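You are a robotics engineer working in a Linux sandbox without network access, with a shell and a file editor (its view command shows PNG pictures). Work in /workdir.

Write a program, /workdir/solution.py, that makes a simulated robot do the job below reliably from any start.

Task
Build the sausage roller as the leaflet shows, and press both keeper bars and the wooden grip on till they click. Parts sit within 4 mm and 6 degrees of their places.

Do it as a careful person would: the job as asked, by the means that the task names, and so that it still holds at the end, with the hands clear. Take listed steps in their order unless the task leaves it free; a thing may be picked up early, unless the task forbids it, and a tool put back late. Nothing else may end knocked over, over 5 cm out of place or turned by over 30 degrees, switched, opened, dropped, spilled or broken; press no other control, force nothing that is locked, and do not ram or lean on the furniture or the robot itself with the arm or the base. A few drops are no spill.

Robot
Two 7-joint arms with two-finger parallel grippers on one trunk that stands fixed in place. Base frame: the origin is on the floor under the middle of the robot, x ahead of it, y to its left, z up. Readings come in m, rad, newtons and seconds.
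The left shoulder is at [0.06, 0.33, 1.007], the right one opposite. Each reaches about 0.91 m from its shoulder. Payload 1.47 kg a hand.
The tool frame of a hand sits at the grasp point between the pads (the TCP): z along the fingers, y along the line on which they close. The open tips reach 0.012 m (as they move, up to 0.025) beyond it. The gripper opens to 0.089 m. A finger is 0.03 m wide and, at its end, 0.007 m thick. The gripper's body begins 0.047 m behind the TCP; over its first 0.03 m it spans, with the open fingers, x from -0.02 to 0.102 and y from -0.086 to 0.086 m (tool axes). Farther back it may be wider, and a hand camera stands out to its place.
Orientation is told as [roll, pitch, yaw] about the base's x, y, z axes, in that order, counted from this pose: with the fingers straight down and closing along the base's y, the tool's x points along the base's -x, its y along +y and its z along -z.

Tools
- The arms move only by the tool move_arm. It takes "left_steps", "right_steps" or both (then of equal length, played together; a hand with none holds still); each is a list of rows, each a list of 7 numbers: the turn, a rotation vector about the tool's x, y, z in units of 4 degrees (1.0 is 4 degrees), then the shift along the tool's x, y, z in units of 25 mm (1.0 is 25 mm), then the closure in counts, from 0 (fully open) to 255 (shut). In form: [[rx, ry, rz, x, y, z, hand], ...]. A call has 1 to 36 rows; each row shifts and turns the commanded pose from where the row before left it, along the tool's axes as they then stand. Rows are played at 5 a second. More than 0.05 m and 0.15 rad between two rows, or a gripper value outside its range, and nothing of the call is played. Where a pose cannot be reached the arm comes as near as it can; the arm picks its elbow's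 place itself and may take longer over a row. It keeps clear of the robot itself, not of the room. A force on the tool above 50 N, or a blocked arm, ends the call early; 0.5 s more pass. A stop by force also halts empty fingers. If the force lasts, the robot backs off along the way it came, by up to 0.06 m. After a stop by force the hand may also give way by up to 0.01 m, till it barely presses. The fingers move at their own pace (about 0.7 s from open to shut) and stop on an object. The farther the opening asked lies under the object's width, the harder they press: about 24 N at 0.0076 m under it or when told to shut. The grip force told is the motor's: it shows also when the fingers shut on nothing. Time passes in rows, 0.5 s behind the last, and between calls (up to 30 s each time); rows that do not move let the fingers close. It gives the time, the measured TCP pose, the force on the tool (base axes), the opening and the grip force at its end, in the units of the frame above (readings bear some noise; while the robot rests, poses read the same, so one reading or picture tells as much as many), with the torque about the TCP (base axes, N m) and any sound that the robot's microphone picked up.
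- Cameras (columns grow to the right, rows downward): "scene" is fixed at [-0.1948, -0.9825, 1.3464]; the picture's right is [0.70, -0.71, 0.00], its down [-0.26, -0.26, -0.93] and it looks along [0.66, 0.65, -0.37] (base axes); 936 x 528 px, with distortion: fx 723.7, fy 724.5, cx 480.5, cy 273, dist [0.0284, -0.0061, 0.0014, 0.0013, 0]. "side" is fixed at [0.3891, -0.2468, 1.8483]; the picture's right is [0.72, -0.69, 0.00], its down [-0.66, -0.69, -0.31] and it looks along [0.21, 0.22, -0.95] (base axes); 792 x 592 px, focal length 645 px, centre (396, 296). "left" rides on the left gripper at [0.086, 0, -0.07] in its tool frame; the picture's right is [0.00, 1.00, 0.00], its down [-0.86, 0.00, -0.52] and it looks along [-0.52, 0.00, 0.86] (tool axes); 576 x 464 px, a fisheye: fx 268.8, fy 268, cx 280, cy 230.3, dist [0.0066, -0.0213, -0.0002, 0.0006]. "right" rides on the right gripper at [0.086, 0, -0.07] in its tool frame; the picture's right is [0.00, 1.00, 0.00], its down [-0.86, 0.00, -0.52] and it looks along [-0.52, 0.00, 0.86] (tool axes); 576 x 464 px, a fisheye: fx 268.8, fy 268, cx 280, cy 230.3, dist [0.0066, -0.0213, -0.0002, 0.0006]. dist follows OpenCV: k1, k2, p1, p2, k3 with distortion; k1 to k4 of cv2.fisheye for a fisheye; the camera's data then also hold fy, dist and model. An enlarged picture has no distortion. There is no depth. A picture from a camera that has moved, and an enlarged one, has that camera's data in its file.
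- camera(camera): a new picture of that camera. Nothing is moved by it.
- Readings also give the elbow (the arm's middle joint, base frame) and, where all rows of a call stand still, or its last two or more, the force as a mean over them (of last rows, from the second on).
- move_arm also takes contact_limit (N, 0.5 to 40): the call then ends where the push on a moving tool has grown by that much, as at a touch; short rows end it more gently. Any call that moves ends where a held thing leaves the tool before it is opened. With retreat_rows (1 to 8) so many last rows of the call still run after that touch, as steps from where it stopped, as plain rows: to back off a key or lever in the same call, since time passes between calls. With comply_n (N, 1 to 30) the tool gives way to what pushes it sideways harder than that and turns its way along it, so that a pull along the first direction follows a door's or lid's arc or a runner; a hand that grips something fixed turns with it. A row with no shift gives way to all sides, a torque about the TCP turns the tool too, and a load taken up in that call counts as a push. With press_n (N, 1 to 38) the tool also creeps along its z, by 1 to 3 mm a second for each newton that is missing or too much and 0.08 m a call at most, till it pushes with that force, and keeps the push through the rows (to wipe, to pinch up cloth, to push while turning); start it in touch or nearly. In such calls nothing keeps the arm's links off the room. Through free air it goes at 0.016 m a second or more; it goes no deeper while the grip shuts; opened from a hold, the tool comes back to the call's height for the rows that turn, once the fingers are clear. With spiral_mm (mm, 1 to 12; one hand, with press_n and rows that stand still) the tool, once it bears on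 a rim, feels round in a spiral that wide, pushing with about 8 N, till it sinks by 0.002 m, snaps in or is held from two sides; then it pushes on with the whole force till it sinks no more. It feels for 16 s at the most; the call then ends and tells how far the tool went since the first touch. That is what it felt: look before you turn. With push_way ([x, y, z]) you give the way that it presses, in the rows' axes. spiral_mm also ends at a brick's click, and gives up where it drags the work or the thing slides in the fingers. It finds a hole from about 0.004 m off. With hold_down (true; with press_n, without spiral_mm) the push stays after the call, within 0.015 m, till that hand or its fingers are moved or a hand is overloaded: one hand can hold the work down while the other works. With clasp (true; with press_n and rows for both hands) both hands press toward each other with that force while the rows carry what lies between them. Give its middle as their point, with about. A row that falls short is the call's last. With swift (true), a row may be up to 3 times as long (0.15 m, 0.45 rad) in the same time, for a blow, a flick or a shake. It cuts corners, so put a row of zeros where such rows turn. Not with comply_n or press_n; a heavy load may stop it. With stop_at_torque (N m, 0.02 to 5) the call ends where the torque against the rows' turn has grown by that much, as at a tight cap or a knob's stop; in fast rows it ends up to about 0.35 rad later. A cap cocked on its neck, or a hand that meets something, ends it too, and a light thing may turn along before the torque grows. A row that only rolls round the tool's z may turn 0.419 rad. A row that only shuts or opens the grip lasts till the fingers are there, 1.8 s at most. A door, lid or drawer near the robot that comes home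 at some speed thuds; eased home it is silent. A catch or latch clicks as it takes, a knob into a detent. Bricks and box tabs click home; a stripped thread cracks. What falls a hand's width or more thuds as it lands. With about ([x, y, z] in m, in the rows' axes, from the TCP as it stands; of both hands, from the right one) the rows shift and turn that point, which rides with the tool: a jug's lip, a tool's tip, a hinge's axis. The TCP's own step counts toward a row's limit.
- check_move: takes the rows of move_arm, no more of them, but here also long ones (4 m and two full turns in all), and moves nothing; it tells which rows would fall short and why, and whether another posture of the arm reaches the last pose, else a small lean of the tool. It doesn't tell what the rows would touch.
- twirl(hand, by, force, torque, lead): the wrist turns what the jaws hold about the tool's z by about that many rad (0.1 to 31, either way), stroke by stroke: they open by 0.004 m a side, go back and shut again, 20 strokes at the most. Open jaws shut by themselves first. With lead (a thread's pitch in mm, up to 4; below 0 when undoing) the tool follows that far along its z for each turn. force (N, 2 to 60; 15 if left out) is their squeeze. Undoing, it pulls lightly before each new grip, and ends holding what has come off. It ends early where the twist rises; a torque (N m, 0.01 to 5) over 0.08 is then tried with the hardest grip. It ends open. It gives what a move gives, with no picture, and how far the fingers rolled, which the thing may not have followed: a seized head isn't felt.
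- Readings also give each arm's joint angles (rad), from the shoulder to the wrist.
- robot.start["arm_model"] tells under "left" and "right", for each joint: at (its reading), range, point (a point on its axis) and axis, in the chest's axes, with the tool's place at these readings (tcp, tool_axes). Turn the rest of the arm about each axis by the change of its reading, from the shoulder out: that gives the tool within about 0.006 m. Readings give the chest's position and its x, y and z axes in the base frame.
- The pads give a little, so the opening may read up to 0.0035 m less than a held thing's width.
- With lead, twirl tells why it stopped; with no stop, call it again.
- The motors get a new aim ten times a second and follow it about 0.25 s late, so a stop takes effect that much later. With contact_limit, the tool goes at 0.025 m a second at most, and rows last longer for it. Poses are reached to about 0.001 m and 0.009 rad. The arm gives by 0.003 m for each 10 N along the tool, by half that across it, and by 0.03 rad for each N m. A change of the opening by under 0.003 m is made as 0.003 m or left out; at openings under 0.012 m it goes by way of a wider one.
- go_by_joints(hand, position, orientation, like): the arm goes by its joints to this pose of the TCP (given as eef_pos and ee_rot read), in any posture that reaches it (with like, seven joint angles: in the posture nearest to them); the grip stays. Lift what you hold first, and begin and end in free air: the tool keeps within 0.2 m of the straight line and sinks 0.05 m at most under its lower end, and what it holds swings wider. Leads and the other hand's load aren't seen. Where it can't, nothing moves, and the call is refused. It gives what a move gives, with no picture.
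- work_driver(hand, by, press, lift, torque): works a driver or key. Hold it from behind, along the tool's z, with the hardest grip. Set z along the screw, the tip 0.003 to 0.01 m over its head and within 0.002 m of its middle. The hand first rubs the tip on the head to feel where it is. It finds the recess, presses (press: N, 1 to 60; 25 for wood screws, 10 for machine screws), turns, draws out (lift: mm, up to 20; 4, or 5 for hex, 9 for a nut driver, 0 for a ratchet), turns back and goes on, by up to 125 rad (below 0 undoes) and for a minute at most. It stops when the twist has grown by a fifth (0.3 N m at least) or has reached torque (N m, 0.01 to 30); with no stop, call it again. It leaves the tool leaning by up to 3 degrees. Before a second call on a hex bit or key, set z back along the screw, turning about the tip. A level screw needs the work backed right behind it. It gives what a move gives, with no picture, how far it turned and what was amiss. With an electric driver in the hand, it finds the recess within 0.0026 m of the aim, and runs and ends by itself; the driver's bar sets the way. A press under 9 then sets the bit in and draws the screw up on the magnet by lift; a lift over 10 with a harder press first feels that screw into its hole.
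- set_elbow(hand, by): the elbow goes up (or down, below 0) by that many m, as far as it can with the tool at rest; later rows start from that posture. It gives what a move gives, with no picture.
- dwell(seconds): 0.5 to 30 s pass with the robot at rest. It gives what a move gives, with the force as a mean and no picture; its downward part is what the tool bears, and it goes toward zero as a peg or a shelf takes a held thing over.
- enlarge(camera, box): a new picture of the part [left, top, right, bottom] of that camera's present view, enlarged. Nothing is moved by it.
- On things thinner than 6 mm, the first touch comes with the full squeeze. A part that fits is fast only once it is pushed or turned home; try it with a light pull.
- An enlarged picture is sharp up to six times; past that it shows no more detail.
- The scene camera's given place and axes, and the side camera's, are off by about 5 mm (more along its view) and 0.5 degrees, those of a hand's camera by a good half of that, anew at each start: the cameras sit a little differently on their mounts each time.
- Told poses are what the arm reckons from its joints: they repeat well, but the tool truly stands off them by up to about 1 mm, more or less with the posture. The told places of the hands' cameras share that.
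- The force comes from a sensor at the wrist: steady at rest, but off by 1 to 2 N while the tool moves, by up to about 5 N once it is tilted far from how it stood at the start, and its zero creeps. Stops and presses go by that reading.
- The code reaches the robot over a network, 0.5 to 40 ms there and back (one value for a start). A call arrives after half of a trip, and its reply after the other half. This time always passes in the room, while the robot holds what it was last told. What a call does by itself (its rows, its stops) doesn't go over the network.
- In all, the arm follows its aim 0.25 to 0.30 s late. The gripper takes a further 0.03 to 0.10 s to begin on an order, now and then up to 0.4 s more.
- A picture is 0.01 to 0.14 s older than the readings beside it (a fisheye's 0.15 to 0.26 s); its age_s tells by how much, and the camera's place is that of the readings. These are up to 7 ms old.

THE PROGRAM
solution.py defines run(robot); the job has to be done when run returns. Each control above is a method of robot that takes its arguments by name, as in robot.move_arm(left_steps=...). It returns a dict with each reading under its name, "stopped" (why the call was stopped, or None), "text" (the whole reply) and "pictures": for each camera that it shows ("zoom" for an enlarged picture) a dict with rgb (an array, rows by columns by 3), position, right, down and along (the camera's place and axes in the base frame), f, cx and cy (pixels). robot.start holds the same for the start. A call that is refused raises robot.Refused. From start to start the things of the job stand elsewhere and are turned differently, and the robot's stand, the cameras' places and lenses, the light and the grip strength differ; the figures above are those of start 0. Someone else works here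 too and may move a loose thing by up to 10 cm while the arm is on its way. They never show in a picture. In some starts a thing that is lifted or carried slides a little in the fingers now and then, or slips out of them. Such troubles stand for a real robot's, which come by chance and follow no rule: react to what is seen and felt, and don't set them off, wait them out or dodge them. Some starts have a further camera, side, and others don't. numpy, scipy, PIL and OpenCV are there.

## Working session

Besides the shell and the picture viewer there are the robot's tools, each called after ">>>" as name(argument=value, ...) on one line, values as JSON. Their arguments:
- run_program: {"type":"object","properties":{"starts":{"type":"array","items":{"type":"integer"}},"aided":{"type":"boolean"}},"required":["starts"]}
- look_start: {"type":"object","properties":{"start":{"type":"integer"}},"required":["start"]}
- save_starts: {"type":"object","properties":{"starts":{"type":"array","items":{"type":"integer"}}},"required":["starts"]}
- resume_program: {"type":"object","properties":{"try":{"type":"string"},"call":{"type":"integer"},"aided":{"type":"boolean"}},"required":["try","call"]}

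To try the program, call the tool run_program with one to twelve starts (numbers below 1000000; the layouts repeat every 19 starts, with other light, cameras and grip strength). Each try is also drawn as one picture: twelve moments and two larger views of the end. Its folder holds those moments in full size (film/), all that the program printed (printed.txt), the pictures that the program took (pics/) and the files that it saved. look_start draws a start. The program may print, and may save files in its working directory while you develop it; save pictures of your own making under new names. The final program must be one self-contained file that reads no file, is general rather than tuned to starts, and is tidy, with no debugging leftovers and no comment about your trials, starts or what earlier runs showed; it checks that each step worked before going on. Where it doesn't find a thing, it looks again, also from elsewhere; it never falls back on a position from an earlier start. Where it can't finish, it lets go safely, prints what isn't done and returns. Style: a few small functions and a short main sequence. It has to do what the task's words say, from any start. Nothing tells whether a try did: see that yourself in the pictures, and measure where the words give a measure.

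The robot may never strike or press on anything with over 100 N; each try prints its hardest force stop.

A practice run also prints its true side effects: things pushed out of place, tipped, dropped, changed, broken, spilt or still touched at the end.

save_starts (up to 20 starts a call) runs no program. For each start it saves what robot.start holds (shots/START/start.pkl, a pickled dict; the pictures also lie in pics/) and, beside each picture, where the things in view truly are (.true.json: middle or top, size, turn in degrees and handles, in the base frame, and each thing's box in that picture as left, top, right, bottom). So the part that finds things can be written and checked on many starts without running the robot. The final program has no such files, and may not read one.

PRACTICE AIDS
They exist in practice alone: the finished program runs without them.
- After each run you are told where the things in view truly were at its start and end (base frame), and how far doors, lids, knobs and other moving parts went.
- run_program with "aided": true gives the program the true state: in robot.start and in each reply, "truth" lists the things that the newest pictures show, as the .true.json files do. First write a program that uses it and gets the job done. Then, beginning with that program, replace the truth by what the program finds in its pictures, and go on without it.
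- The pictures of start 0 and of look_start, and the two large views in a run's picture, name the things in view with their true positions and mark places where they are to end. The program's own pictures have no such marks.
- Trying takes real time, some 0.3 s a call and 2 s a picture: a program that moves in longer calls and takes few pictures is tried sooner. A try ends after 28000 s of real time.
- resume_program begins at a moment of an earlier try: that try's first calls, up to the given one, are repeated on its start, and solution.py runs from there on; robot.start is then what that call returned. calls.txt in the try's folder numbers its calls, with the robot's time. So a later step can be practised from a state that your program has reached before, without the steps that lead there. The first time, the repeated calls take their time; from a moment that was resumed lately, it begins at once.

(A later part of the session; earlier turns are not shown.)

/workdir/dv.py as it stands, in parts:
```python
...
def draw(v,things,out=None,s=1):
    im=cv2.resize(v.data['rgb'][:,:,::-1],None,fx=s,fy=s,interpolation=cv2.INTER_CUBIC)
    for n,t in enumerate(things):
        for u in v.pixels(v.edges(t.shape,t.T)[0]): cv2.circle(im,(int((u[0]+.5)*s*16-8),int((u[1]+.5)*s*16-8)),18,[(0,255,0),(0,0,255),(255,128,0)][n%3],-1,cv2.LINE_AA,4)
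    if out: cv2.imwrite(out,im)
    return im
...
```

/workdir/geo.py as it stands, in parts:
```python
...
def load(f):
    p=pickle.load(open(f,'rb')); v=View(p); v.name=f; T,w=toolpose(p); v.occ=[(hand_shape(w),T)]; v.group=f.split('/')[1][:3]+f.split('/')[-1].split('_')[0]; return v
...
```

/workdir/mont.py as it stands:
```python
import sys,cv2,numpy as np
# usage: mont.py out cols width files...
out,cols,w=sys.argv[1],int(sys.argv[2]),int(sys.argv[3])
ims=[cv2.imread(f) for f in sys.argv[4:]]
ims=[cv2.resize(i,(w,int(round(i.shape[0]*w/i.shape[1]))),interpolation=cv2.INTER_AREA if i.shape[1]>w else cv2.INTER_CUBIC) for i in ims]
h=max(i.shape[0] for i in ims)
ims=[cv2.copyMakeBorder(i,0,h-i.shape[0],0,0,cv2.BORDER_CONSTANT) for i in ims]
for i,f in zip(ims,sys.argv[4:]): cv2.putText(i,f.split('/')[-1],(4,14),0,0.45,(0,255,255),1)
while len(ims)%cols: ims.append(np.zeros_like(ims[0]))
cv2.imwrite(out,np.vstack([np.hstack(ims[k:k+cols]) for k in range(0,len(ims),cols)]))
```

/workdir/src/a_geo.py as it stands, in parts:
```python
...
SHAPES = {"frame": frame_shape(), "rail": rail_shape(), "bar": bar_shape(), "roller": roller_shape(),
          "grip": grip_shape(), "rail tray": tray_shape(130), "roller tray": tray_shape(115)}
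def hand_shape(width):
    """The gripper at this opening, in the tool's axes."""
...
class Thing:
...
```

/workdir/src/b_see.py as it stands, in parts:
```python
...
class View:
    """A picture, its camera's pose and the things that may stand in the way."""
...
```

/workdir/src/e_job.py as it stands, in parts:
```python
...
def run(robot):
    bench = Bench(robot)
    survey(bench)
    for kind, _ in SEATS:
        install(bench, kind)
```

>>> run_program(starts=[10,3,5,16], aided=true)

```text
start 10: the program ran to its end; ended at 67 s after 22 calls; force stops 0; side effects: none; picture: runs/009_start10/film.png
truly, at the start (base frame, m): sausage roller frame middle [0.685, -0.057, 0.767], turned 172.0 degrees; notched side rail middle [0.688, 0.367, 0.764], turned 3.0 degrees; notched side rail middle [0.69, 0.322, 0.764], turned 3.0 degrees; steel roller middle [0.621, -0.357, 0.755], turned -88.0 degrees; steel roller middle [0.673, -0.355, 0.755], turned -88.0 degrees; steel roller middle [0.725, -0.354, 0.755], turned -88.0 degrees; steel roller middle [0.777, -0.352, 0.755], turned -88.0 degrees; steel roller middle [0.829, -0.35, 0.755], turned -88.0 degrees; black keeper bar middle [0.692, 0.277, 0.751], turned -87.0 degrees; black keeper bar middle [0.694, 0.232, 0.751], turned -87.0 degrees; wooden roller grip middle [0.696, 0.184, 0.777], turned -87.0 degrees; roller rail tray middle [0.692, 0.274, 0.751], turned -87.0 degrees
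truly, at the end (base frame, m): sausage roller frame middle [0.685, -0.057, 0.767], turned 172.0 degrees; notched side rail middle [0.688, 0.367, 0.764], turned 3.0 degrees; notched side rail middle [0.69, 0.322, 0.764], turned 3.0 degrees; steel roller middle [0.621, -0.357, 0.755], turned -88.0 degrees; steel roller middle [0.673, -0.355, 0.755], turned -88.0 degrees; steel roller middle [0.725, -0.354, 0.755], turned -88.0 degrees; steel roller middle [0.777, -0.352, 0.755], turned -88.0 degrees; steel roller middle [0.829, -0.35, 0.755], turned -88.0 degrees; black keeper bar middle [0.692, 0.277, 0.751], turned -87.0 degrees; black keeper bar middle [0.694, 0.232, 0.751], turned -87.0 degrees; wooden roller grip middle [0.696, 0.184, 0.777], turned -87.0 degrees; roller rail tray middle [0.692, 0.274, 0.751], turned -87.0 degrees; roller tray middle [0.725, -0.354, 0.747], turned -88.0 degrees
EXC Trouble('no plan')
calls 22 cpu 16

start 3: the program ran to its end; ended at 108 s after 56 calls; force stops 0; side effects: sr rail0 is still touched; picture: runs/009_start3/film.png
truly, at the start (base frame, m): sausage roller frame middle [0.66, -0.001, 0.767], turned 4.0 degrees; notched side rail middle [0.663, 0.425, 0.764], turned 4.0 degrees; notched side rail middle [0.666, 0.38, 0.764], turned 4.0 degrees; steel roller middle [0.558, -0.327, 0.755], turned -94.0 degrees; steel roller middle [0.61, -0.331, 0.755], turned -94.0 degrees; steel roller middle [0.662, -0.335, 0.755], turned -94.0 degrees; steel roller middle [0.714, -0.339, 0.755], turned -94.0 degrees; steel roller middle [0.765, -0.342, 0.755], turned -94.0 degrees; black keeper bar middle [0.669, 0.335, 0.751], turned -86.0 degrees; black keeper bar middle [0.672, 0.29, 0.751], turned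 -86.0 degrees; wooden roller grip middle [0.577, 0.229, 0.758], turned 27.0 degrees
truly, at the end (base frame, m): sausage roller frame middle [0.66, -0.001, 0.767], turned 4.0 degrees; notched side rail middle [0.555, -0.008, 0.822], turned -86.0 degrees; notched side rail middle [0.716, 0.001, 0.785], turned -86.0 degrees; steel roller middle [0.558, -0.327, 0.755], turned -94.0 degrees; steel roller middle [0.61, -0.331, 0.755], turned -94.0 degrees; steel roller middle [0.662, -0.335, 0.755], turned -94.0 degrees; steel roller middle [0.714, -0.339, 0.755], turned -94.0 degrees; steel roller middle [0.765, -0.342, 0.755], turned -94.0 degrees; black keeper bar middle [0.669, 0.334, 0.751], turned -86.0 degrees; black keeper bar middle [0.672, 0.289, 0.751], turned -86.0 degrees; wooden roller grip middle [0.575, 0.232, 0.757], turned 104.0 degrees; roller tray middle [0.662, -0.335, 0.747], turned -94.0 degrees; roller rail tray middle [0.67, 0.331, 0.751], turned -86.0 degrees; sausage roller leaflet middle [0.927, -0.058, 0.873], turned -92.0 degrees
EXC Trouble('the rail or its seat is not where it should be')
calls 56 cpu 19

start 5: the program ran to its end; ended at 154 s after 71 calls; force stops 0; side effects: sr roller0 is still touched; picture: runs/009_start5/film.png
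truly, at the start (base frame, m): sausage roller frame middle [0.714, 0.001, 0.767], turned 84.0 degrees; notched side rail middle [0.701, 0.389, 0.764], turned 4.0 degrees; notched side rail middle [0.704, 0.344, 0.764], turned 4.0 degrees; steel roller middle [0.607, -0.276, 0.755], turned -92.0 degrees; steel roller middle [0.659, -0.277, 0.755], turned -92.0 degrees; steel roller middle [0.711, -0.279, 0.755], turned -92.0 degrees; steel roller middle [0.763, -0.281, 0.755], turned -92.0 degrees; steel roller middle [0.815, -0.283, 0.755], turned -92.0 degrees; black keeper bar middle [0.707, 0.299, 0.751], turned -86.0 degrees; black keeper bar middle [0.71, 0.254, 0.751], turned -86.0 degrees; wooden roller grip middle [0.605, 0.206, 0.758], turned 33.0 degrees
truly, at the end (base frame, m): sausage roller frame middle [0.714, 0.001, 0.767], turned 84.0 degrees; notched side rail middle [0.705, -0.106, 0.785], turned -6.0 degrees; notched side rail middle [0.724, 0.057, 0.785], turned -6.0 degrees; steel roller middle [0.791, -0.032, 0.811], turned -96.0 degrees; steel roller middle [0.66, -0.278, 0.755], turned -92.0 degrees; steel roller middle [0.712, -0.279, 0.755], turned -92.0 degrees; steel roller middle [0.764, -0.281, 0.755], turned -92.0 degrees; steel roller middle [0.816, -0.283, 0.755], turned -92.0 degrees; black keeper bar middle [0.707, 0.299, 0.751], turned -86.0 degrees; black keeper bar middle [0.71, 0.255, 0.751], turned -86.0 degrees; wooden roller grip middle [0.605, 0.206, 0.758], turned 33.0 degrees; sausage roller leaflet middle [0.975, -0.015, 0.873], turned -88.0 degrees; roller tray middle [0.712, -0.279, 0.747], turned -92.0 degrees; roller rail tray middle [0.707, 0.297, 0.751], turned -86.0 degrees
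EXC Trouble('the right arm did not arrive (None)')
calls 71 cpu 39

start 16: the program ran to its end; ended at 126 s after 66 calls; force stops 0; side effects: none; picture: runs/009_start16/film.png
truly, at the start (base frame, m): sausage roller frame middle [0.663, -0.089, 0.767], turned -76.0 degrees; notched side rail middle [0.67, 0.326, 0.764], turned -4.0 degrees; notched side rail middle [0.667, 0.281, 0.764], turned -4.0 degrees; steel roller middle [0.561, -0.432, 0.755], turned -87.0 degrees; steel roller middle [0.613, -0.429, 0.755], turned -87.0 degrees; steel roller middle [0.664, -0.427, 0.755], turned -87.0 degrees; steel roller middle [0.716, -0.424, 0.755], turned -87.0 degrees; steel roller middle [0.768, -0.421, 0.755], turned -87.0 degrees; black keeper bar middle [0.664, 0.236, 0.751], turned -94.0 degrees; black keeper bar middle [0.661, 0.192, 0.751], turned -94.0 degrees; wooden roller grip middle [0.622, 0.151, 0.757], turned 83.0 degrees; roller tray middle [0.665, -0.427, 0.747], turned -87.0 degrees; roller rail tray middle [0.664, 0.233, 0.751], turned -94.0 degrees
truly, at the end (base frame, m): sausage roller frame middle [0.663, -0.089, 0.767], turned -76.0 degrees; notched side rail middle [0.675, -0.144, 0.785], turned 14.0 degrees; notched side rail middle [0.638, 0.016, 0.765], turned 14.0 degrees; steel roller middle [0.561, -0.432, 0.755], turned -87.0 degrees; steel roller middle [0.613, -0.429, 0.755], turned -87.0 degrees; steel roller middle [0.664, -0.427, 0.755], turned -87.0 degrees; steel roller middle [0.716, -0.424, 0.755], turned -87.0 degrees; steel roller middle [0.768, -0.421, 0.755], turned -87.0 degrees; black keeper bar middle [0.664, 0.236, 0.751], turned -94.0 degrees; black keeper bar middle [0.661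, 0.191, 0.751], turned -94.0 degrees; wooden roller grip middle [0.622, 0.151, 0.757], turned 83.0 degrees; roller tray middle [0.665, -0.427, 0.747], turned -87.0 degrees; roller rail tray middle [0.664, 0.233, 0.751], turned -94.0 degrees
EXC Trouble('a roller is not where it was seen')
calls 66 cpu 21
```

```bash
cd /workdir; cut -c1-220 runs/009_start5/log.txt
```

```text
  #1 t6 l n28 (571.5,350.3,980.8|0.3,25.1,-179.8) w88.9 F[ 0.7  0.7 -0.5]   {"left joints allow a turn about the tool's z of": [3.142, -3.142]} left joints allow a turn about the tool's z of: [3.142, -3.142]
  #2 t12 r n28 (572.5,-350.7,980.4|0.1,24.8,-179.9) w88.9 F[ 1.   0.5 -0.1]   {"right joints allow a turn about the tool's z of": [3.142, -3.142]} right joints allow a turn about the tool's z of: [3.142, -3.142]
CALIBRATE #2
  #3 t15 l n12 (558.5,44.9,960.8|0.0,25.2,150.3) w88.9 F[ 0.7  1.  -0.5]   {"left joints allow a turn about the tool's z of": [3.142, -2.967]} left joints allow a turn about the tool's z of: [3.142, -2.967]
    detect 4 frame(713,-22,740|84)0.56
  #5 t22 l n19 (630.8,17.9,930.1|0.1,0.0,-119.9) w88.9 F[0.  0.2 0.1]   {"left joints allow a turn about the tool's z of": [4.887, -1.745]} left joints allow a turn about the tool's z of: [4.887, -1.745]
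  #7 t28 l n28 (630.7,17.8,930.2|0.0,0.0,60.1) w88.9 F[-0.1  0.   0.2]   {"left joints allow a turn about the tool's z of": [1.745, -4.887]} left joints allow a turn about the tool's z of: [1.745, -4.887]
    fit [4] frame (712.5,-23.4,740.5|-0.0,-0.1,83.7) moved [-0.92  0.26  0.   -0.   -0.    0.01] 0.78
    fit [4, 6, 8] frame (711.6,-24.6,740.5|-0.0,-0.1,83.6) moved [-1.36  0.74  0.   -0.    0.   -0.1 ] 0.78
    fit [4, 6, 8] frame (711.6,-24.7,740.5|-0.0,-0.1,83.5) moved [-0.03  0.01 -0.   -0.    0.   -0.02] 0.78
    fit [4, 6, 8] frame (711.6,-24.7,740.5|-0.0,-0.1,83.5) moved [-0.03  0.   -0.   -0.    0.   -0.02] 0.78
  #9 t34 l n23 (571.9,350.3,980.1|0.1,24.9,-179.9) w88.9 F[ 0.7  0.9 -0.4]   {"left joints allow a turn about the tool's z of": [2.967, -3.84]} left joints allow a turn about the tool's z of: [2.967, -3.84]
    detect 10 rail tray(711,294,739|-176)0.56 roller tray(707,310,740|-176)0.35 roller tray(709,276,740|-178)0.30 roller tray(709,288,740|5)0.26 roller tray(715,226,740|-176)0.26 rail tray(709,259,740|3)0.25 rail tray(70
CALIBRATE #10
  #11 t40 r n12 (559.1,-44.9,959.6|-0.2,25.1,-150.2) w88.9 F[0.1 0.7 0.2]   {"right joints allow a turn about the tool's z of": [3.142, -2.967]} right joints allow a turn about the tool's z of: [3.142, -2.967]
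    detect 12 frame(711,-23,739|84)0.36
  #13 t47 r n19 (631.4,-63.7,930.4|-0.1,0.0,120.1) w88.9 F[0.1 0.2 0.1]   {"right joints allow a turn about the tool's z of": [1.745, -4.887]} right joints allow a turn about the tool's z of: [1.745, -4.887]
  #15 t53 r n28 (631.0,-63.5,930.2|0.1,-0.2,-60.0) w88.9 F[0.3 0.1 0. ]   {"right joints allow a turn about the tool's z of": [4.887, -1.745]} right joints allow a turn about the tool's z of: [4.887, -1.745]
    fit [12] frame (712.0,-22.4,738.7|0.2,0.0,83.6) moved [ 0.95 -1.07  0.   -0.   -0.   -0.33] 0.78
    fit [12, 14, 16] frame (711.9,-23.2,738.7|0.2,0.0,83.7) moved [-0.81  0.01  0.   -0.   -0.    0.11] 0.80
    fit [12, 14, 16] frame (711.9,-23.2,738.7|0.2,0.0,83.7) moved [ 0.01  0.    0.   -0.   -0.    0.01] 0.80
    fit [12, 14, 16] frame (711.9,-23.2,738.7|0.2,-0.0,83.7) moved [ 0.01 -0.    0.   -0.   -0.    0.01] 0.80
  #17 t59 r n23 (572.5,-349.9,980.4|0.1,24.9,-179.8) w88.9 F[0.5 0.8 0. ]   {"right joints allow a turn about the tool's z of": [3.142, -2.967]} right joints allow a turn about the tool's z of: [3.142, -2.967]
    detect 18 roller tray(712,-278,740|178)0.55 rail tray(713,-263,740|178)0.33 roller tray(689,-307,740|88)0.29 rail tray(711,-295,740|178)0.27 roller tray(735,-256,740|87)0.22
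SCAN #18
  #19 t63 l n4 (571.9,350.3,980.1|0.1,24.9,-179.9) w88.9 F[ 0.7  0.7 -0.5]   {"left joints allow a turn about the tool's z of": [2.967, -3.84]} left joints allow a turn about the tool's z of: [2.967, -3.84]
    detect 20 bar(708,299,751|-176)0.83 bar(711,254,751|-177)0.82 rail(705,344,764|3)0.81 rail(702,389,764|-177)0.75 grip(602,212,757|112)0.58 grip(600,242,773|154)0.51 grip(606,230,773|104)0.48 grip(613,216,773|-135)0.4
SCAN #20
  #21 t67 r n4 (572.5,-349.9,980.3|0.1,24.9,-179.8) w88.9 F[0.3 0.5 0.1]   {"right joints allow a turn about the tool's z of": [3.142, -2.967]} right joints allow a turn about the tool's z of: [3.142, -2.967]
    detect 22 roller(810,-287,755|-92)0.66 roller(608,-274,755|-92)0.62 roller(758,-280,755|-91)0.58 roller(711,-278,755|-92)0.55 roller(660,-276,755|88)0.54 roller(827,-282,755|99)0.36
INSTALL rail #22
PICK rail(702.3,389.1,764.1|0.0,0.0,-176.5) #22
  #23 t72 l n9 (678.7,387.7,825.1|0.1,20.3,-176.5) w19.1 F[ 0.6  0.4 -0.4]   {"left joints allow a turn about the tool's z of": [3.665, -3.84]} left joints allow a turn about the tool's z of: [3.665, -3.84]
    refit [24, 25] rail (701.6,388.7,763.8|-0.0,-0.0,-176.7) moved [ 0.78  0.33 -0.2  -0.01 -0.04 -0.15] 0.87
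  #26 t73 l n1 (685.2,388.0,806.1|0.1,20.0,-176.5) w19.1 F[ 0.7  0.3 -1.1]   {"left joints allow a turn about the tool's z of": [3.665, -3.84]} left joints allow a turn about the tool's z of: [3.665, -3.84]
  #27 t75 l n8 (693.4,389.3,782.6|0.2,20.0,-176.5) w19.1 F[ 0.4  0.5 -0.3] {'contact_limit': 6}  {"left joints allow a turn about the tool's z of": [3.665, -3.84]} left joints allow a turn about the tool's z of: [3.665, 
  #28 t76 l n2 (693.4,389.1,782.6|0.2,20.0,-176.4) w3.9 F[ 0.6  0.1 -0.4]   {"left joints allow a turn about the tool's z of": [3.665, -3.84]} left joints allow a turn about the tool's z of: [3.665, -3.84]
  #29 t78 l n4 (693.5,389.0,807.3|0.2,20.0,-176.5) w3.9 F[ 0.3  0.5 -1.6]   {"left joints allow a turn about the tool's z of": [3.665, -3.84]} left joints allow a turn about the tool's z of: [3.665, -3.84]
  #30 t83 l n21 (695.9,-103.3,833.2|0.2,19.9,174.1) w3.9 F[ 0.6  0.7 -1.2]   {"left joints allow a turn about the tool's z of": [3.84, -2.618]} left joints allow a turn about the tool's z of: [3.84, -2.618]
ALIGN rail 46 #30
    fit [31, 32] rail (703.7,-104.1,814.6|0.2,-0.4,173.8) moved [ 0.22 -0.96  0.14  0.13 -0.23  0.04] 0.83
    fit [31, 32] frame (711.9,-24.4,740.8|0.1,-0.1,83.5) moved [-1.29 -0.09  2.05 -0.1  -0.07 -0.28] 0.81
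  #33 t84 l n4 (696.2,-104.8,829.6|-0.2,20.1,173.9) w3.9 F[ 0.6  0.6 -1.4]   {"left joints allow a turn about the tool's z of": [3.84, -2.618]} left joints allow a turn about the tool's z of: [3.84, -2.618]
    fit [34, 35] rail (704.0,-105.5,811.3|-0.2,-0.2,173.7) moved [ 0.07 -0.01  0.26  0.01 -0.08 -0.03] 0.82
    fit [34, 35] frame (711.6,-24.6,741.3|0.1,-0.0,83.4) moved [-0.23  0.25  0.47 -0.04  0.04 -0.03] 0.82
  #36 t86 l n4 (696.2,-104.7,829.4|-0.2,20.1,173.9) w3.9 F[ 0.6  0.5 -1.2]   {"left joints allow a turn about the tool's z of": [4.014, -2.618]} left joints allow a turn about the tool's z of: [4.014, -2.618]
    fit [37, 38] rail (704.2,-105.4,811.0|-0.2,-0.1,173.7) moved [-0.13 -0.01 -0.08  0.02  0.16 -0.  ] 0.83
    fit [37, 38] frame (711.6,-24.5,741.3|0.0,0.0,83.4) moved [ 0.11 -0.02  0.07 -0.03  0.05 -0.02] 0.81
  #39 t88 l n4 (696.2,-104.7,829.4|-0.2,20.1,173.9) w3.9 F[ 0.7  0.7 -1.3]   {"left joints allow a turn about the tool's z of": [3.84, -2.618]} left joints allow a turn about the tool's z of: [3.84, -2.618]
    fit [40, 41] rail (704.2,-105.4,811.0|-0.2,-0.1,173.7) moved [ 0.01  0.01 -0.02  0.02 -0.05  0.01] 0.84
    fit [40, 41] frame (711.6,-24.5,741.4|0.0,0.1,83.4) moved [ 0.03  0.03  0.03 -0.02  0.03 -0.03] 0.82
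  #42 t89 l n4 (695.5,-104.4,830.0|-0.2,20.1,173.9) w3.9 F[ 0.6  0.6 -1.4]   {"left joints allow a turn about the tool's z of": [3.84, -2.618]} left joints allow a turn about the tool's z of: [3.84, -2.618]
  #43 t91 l n20 (696.1,-105.0,821.7|-0.3,20.3,173.9) w3.9 F[ 0.5  0.3 -1.3] {'contact_limit': 5} stopped in row 6 (left hand): the force on the tool changed by as much as was asked; the commanded pose now lies on the row
short 37.84093794895364
LET_GO 12 #43
  #44 t92 l n2 (696.2,-104.9,821.9|0.1,20.1,173.6) w12.1 F[ 0.7  0.5 -0.5]   {"left joints allow a turn about the tool's z of": [4.014, -2.618]} left joints allow a turn about the tool's z of: [4.014, -2.618]
  #45 t94 l n8 (680.3,-103.0,864.4|0.1,20.1,173.6) w12.1 F[ 0.8  0.5 -0.4]   {"left joints allow a turn about the tool's z of": [4.014, -2.618]} left joints allow a turn about the tool's z of: [4.014, -2.618]
  #46 t98 l n15 (572.5,351.7,977.9|0.3,25.1,179.8) w12.1 F[ 0.9  0.4 -0.1]   {"left joints allow a turn about the tool's z of": [2.967, -3.142]} left joints allow a turn about the tool's z of: [2.967, -3.142]
INSTALL rail #46
PICK rail(705.0,344.1,764.0|-0.0,-0.0,3.4) #46
  #47 t100 l n9 (681.7,342.6,824.8|0.2,19.9,-176.4) w19.9 F[ 0.6  0.5 -0.4]   {"left joints allow a turn about the tool's z of": [3.84, -3.665]} left joints allow a turn about the tool's z of: [3.84, -3.665]
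    refit [48, 49] rail (704.7,344.5,763.8|-0.0,0.0,3.4) moved [-0.3   0.47 -0.21  0.01  0.05  0.07] 0.89
  #50 t101 l n1 (688.8,343.3,806.5|0.2,19.9,-176.4) w19.9 F[0.7 1.1 0. ]   {"left joints allow a turn about the tool's z of": [3.84, -3.665]} left joints allow a turn about the tool's z of: [3.84, -3.665]
  #51 t104 l n8 (697.3,343.8,782.4|0.2,19.9,-176.4) w19.9 F[ 0.5  0.5 -0.2] {'contact_limit': 6}  {"left joints allow a turn about the tool's z of": [3.84, -3.665]} left joints allow a turn about the tool's z of: [3.84, 
  #52 t105 l n2 (697.3,343.8,782.4|0.2,19.9,-176.4) w3.9 F[ 0.5  0.6 -0.2]   {"left joints allow a turn about the tool's z of": [3.84, -3.665]} left joints allow a turn about the tool's z of: [3.84, -3.665]
  #53 t106 l n4 (696.6,344.2,806.7|0.2,19.8,-176.4) w3.9 F[ 0.5  0.6 -1.3]   {"left joints allow a turn about the tool's z of": [3.84, -3.665]} left joints allow a turn about the tool's z of: [3.84, -3.665]
  #54 t110 l n15 (713.7,57.8,835.5|0.0,19.9,173.5) w3.9 F[ 0.8  0.6 -1.4]   {"left joints allow a turn about the tool's z of": [3.84, -3.142]} left joints allow a turn about the tool's z of: [3.84, -3.142]
ALIGN rail 46 #54
    fit [55, 56] rail (720.6,57.4,817.6|0.1,0.2,-6.8) moved [-0.46  0.07  0.68  0.01  0.19 -0.16] 0.80
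    fit [55, 56] frame (711.2,-24.6,740.9|0.1,-0.0,83.4) moved [-0.17  0.39 -0.44  0.07 -0.07  0.04] 0.79
  #57 t112 l n4 (714.3,57.3,828.5|0.0,19.9,173.5) w3.9 F[ 0.6  0.5 -1.1]   {"left joints allow a turn about the tool's z of": [3.84, -3.142]} left joints allow a turn about the tool's z of: [3.84, -3.142]
    fit [58, 59] rail (721.6,56.8,810.5|0.1,-0.0,-6.8) moved [ 0.38 -0.05 -0.09 -0.01 -0.25 -0.01] 0.78
    fit [58, 59] frame (711.1,-24.6,740.8|0.1,-0.0,83.4) moved [ 0.    0.07 -0.16  0.03  0.   -0.  ] 0.81
  #60 t114 l n20 (714.7,57.2,821.8|0.0,20.0,173.5) w3.9 F[-0.2  0.9 -1.1] {'contact_limit': 5} stopped in row 5 (left hand): the force on the tool changed by as much as was asked; the commanded pose now lies on the row's
short 38.96010643298359
LET_GO 12 #60
  #61 t115 l n2 (714.7,57.1,821.9|0.1,20.0,173.7) w12.1 F[ 0.6  0.7 -0.5]   {"left joints allow a turn about the tool's z of": [3.84, -3.142]} left joints allow a turn about the tool's z of: [3.84, -3.142]
  #62 t117 l n8 (698.7,58.9,864.7|0.1,20.0,173.7) w12.1 F[ 0.4  0.8 -0.6]   {"left joints allow a turn about the tool's z of": [3.84, -3.142]} left joints allow a turn about the tool's z of: [3.84, -3.142]
  #63 t120 l n11 (570.4,349.8,979.7|0.2,25.0,-179.7) w12.1 F[ 0.4  1.1 -1.1]   {"left joints allow a turn about the tool's z of": [3.142, -3.142]} left joints allow a turn about the tool's z of: [3.142, -3.142]
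INSTALL roller #63
PICK roller(608.2,-274.2,754.8|0.0,-0.0,-91.7) #63
  #64 t143 r n20 (608.5,-274.4,817.5|0.1,-0.1,-91.4) w37.4 F[-0.1  0.1  0.3]   {"right joints allow a turn about the tool's z of": [5.061, -2.269]} right joints allow a turn about the tool's z of: [5.061, -2.269]
    refit [65, 66] roller (607.8,-274.6,754.7|0.0,-0.0,-92.2) moved [ 0.46 -0.4  -0.13 -0.   -0.01 -0.57] 0.60
  #67 t145 r n1 (608.1,-274.4,797.2|0.0,-0.1,-91.9) w37.4 F[-0.1  0.4  0.4]   {"right joints allow a turn about the tool's z of": [5.061, -2.269]} right joints allow a turn about the tool's z of: [5.061, -2.269]
  #68 t147 r n8 (608.4,-275.0,772.2|0.0,-0.1,-91.9) w37.4 F[0.3 0.4 0.5] {'contact_limit': 6}  {"right joints allow a turn about the tool's z of": [5.061, -2.269]} right joints allow a turn about the tool's z of: [5.061,
  #69 t149 r n2 (608.3,-275.0,772.3|0.0,-0.1,-91.9) w21.8 F[-0.5  0.2  0.6]   {"right joints allow a turn about the tool's z of": [5.061, -2.269]} right joints allow a turn about the tool's z of: [5.061, -2.269]
  #70 t150 r n4 (608.3,-275.4,796.9|0.1,-0.1,-91.9) w21.8 F[ 0.2  0.3 -0.7]   {"right joints allow a turn about the tool's z of": [5.061, -2.269]} right joints allow a turn about the tool's z of: [5.061, -2.269]
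  #71 t154 r n15 (784.6,-30.9,824.2|25.5,0.1,-96.3) w21.5 F[-4.4 -0.9 10. ]   {"right joints allow a turn about the tool's z of": [4.363, -2.443]} right joints allow a turn about the tool's z of: [4.363, -2.443]
TROUBLE the right arm did not arrive (None)
Traceback (most recent call last):
  File "solution.py", line 948, in run
    try: _run(_Robot(robot))
         ~~~~^^^^^^^^^^^^^^^
  File "solution.py", line 878, in run
    install(bench, kind)
    ~~~~~~~^^^^^^^^^^^^^
  File "solution.py", line 941, in g
    return f(*a, **k)
  File "solution.py", line 860, in install
    carry_to(arm, raised(target, ENTRY[kind] + 12))
    ~~~~~~~~^^^^^^^^^^^^^^^^^^^^^^^^^^^^^^^^^^^^^^^
  File "solution.py", line 807, in carry_to
    arm.travel(target, 110, rest=3)
    ~~~~~~~~~~^^^^^^^^^^^^^^^^^^^^^
  File "solution.py", line 529, in travel
    self.go(*corners, target, **options)
    ~~~~~~~^^^^^^^^^^^^^^^^^^^^^^^^^^^^^
  File "solution.py", line 523, in go
    raise Trouble(f"the {self.side} arm did not arrive ({stopped})")
<run_path>.Trouble: the right arm did not arrive (None)
```

```bash
cd /workdir && cat > vw.py <<'E'
# usage: vw.py run_dir cols width n n n ... : pictures with all fits that used them
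from dv import *
import subprocess
def loadv(d,n):
    p=pickle.load(open(f'{d}/v{n:03d}.pkl','rb')); v=View(p,p['mount'],[(hand_shape(p['width']),p['T'])]+[(SHAPES[k],T) for k,T in p['screens']]); v.n=n; return v
if __name__=='__main__':
    fs=[]; d=None
    for a in sys.argv[3:]:
        if '_' in a: d='runs/'+a; fits=pickle.load(open(d+'/fits.pkl','rb')); continue
        raw=a.endswith('r'); n=int(a.rstrip('r')); v=loadv(d,n); th=[Thing(k,T) for ns,k,T0,T in fits if n in ns and not raw][-3:]
        if len(th)>1: v.screens=v.screens[:1]
        f=f'tmp/{d[-7:]}_{a}.png'; draw(v,th,f,1 if v.image.shape[0]>500 else 1.25); fs.append(f)
    subprocess.run(['python','mont.py','tmp/m.png',sys.argv[1],sys.argv[2],*fs],check=True); print('ok')
E
grep -n "refit\|TROUBLE" runs/009_start16/log.txt | tail -3; grep -A1 "#43" runs/009_start5/log.txt | head -1 | cut -c100-600; python vw.py 3 620 009_start5 34 35 66 009_start16 65 66 66r
```

```text
55:    refit [41, 42] rail (666.5,279.7,764.6|-0.0,0.0,-3.5) moved [-0.73 -1.03  0.44  0.01  0.03 -0.04] 0.79
83:    refit [65, 66] roller (564.5,-430.5,754.8|0.0,-0.0,93.2) moved [-0.98  0.62 -0.13  0.    0.    0.69] 0.44
84:TROUBLE a roller is not where it was seen
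opped in row 6 (left hand): the force on the tool changed by as much as was asked; the commanded pose now lies on the row's line, as far along as the tool got {"left joints allow a turn about the tool's z of": [4.014, -2.618], 'stopped in row 6 (left hand)': "the force on the tool changed by as much as was asked; the commanded pose now lies on the row's line, as far along as the tool got"} left joints allow a turn about the tool's z of: [4.014, -2.618] | stopped in row 6 (left hand): the force on
ok
```

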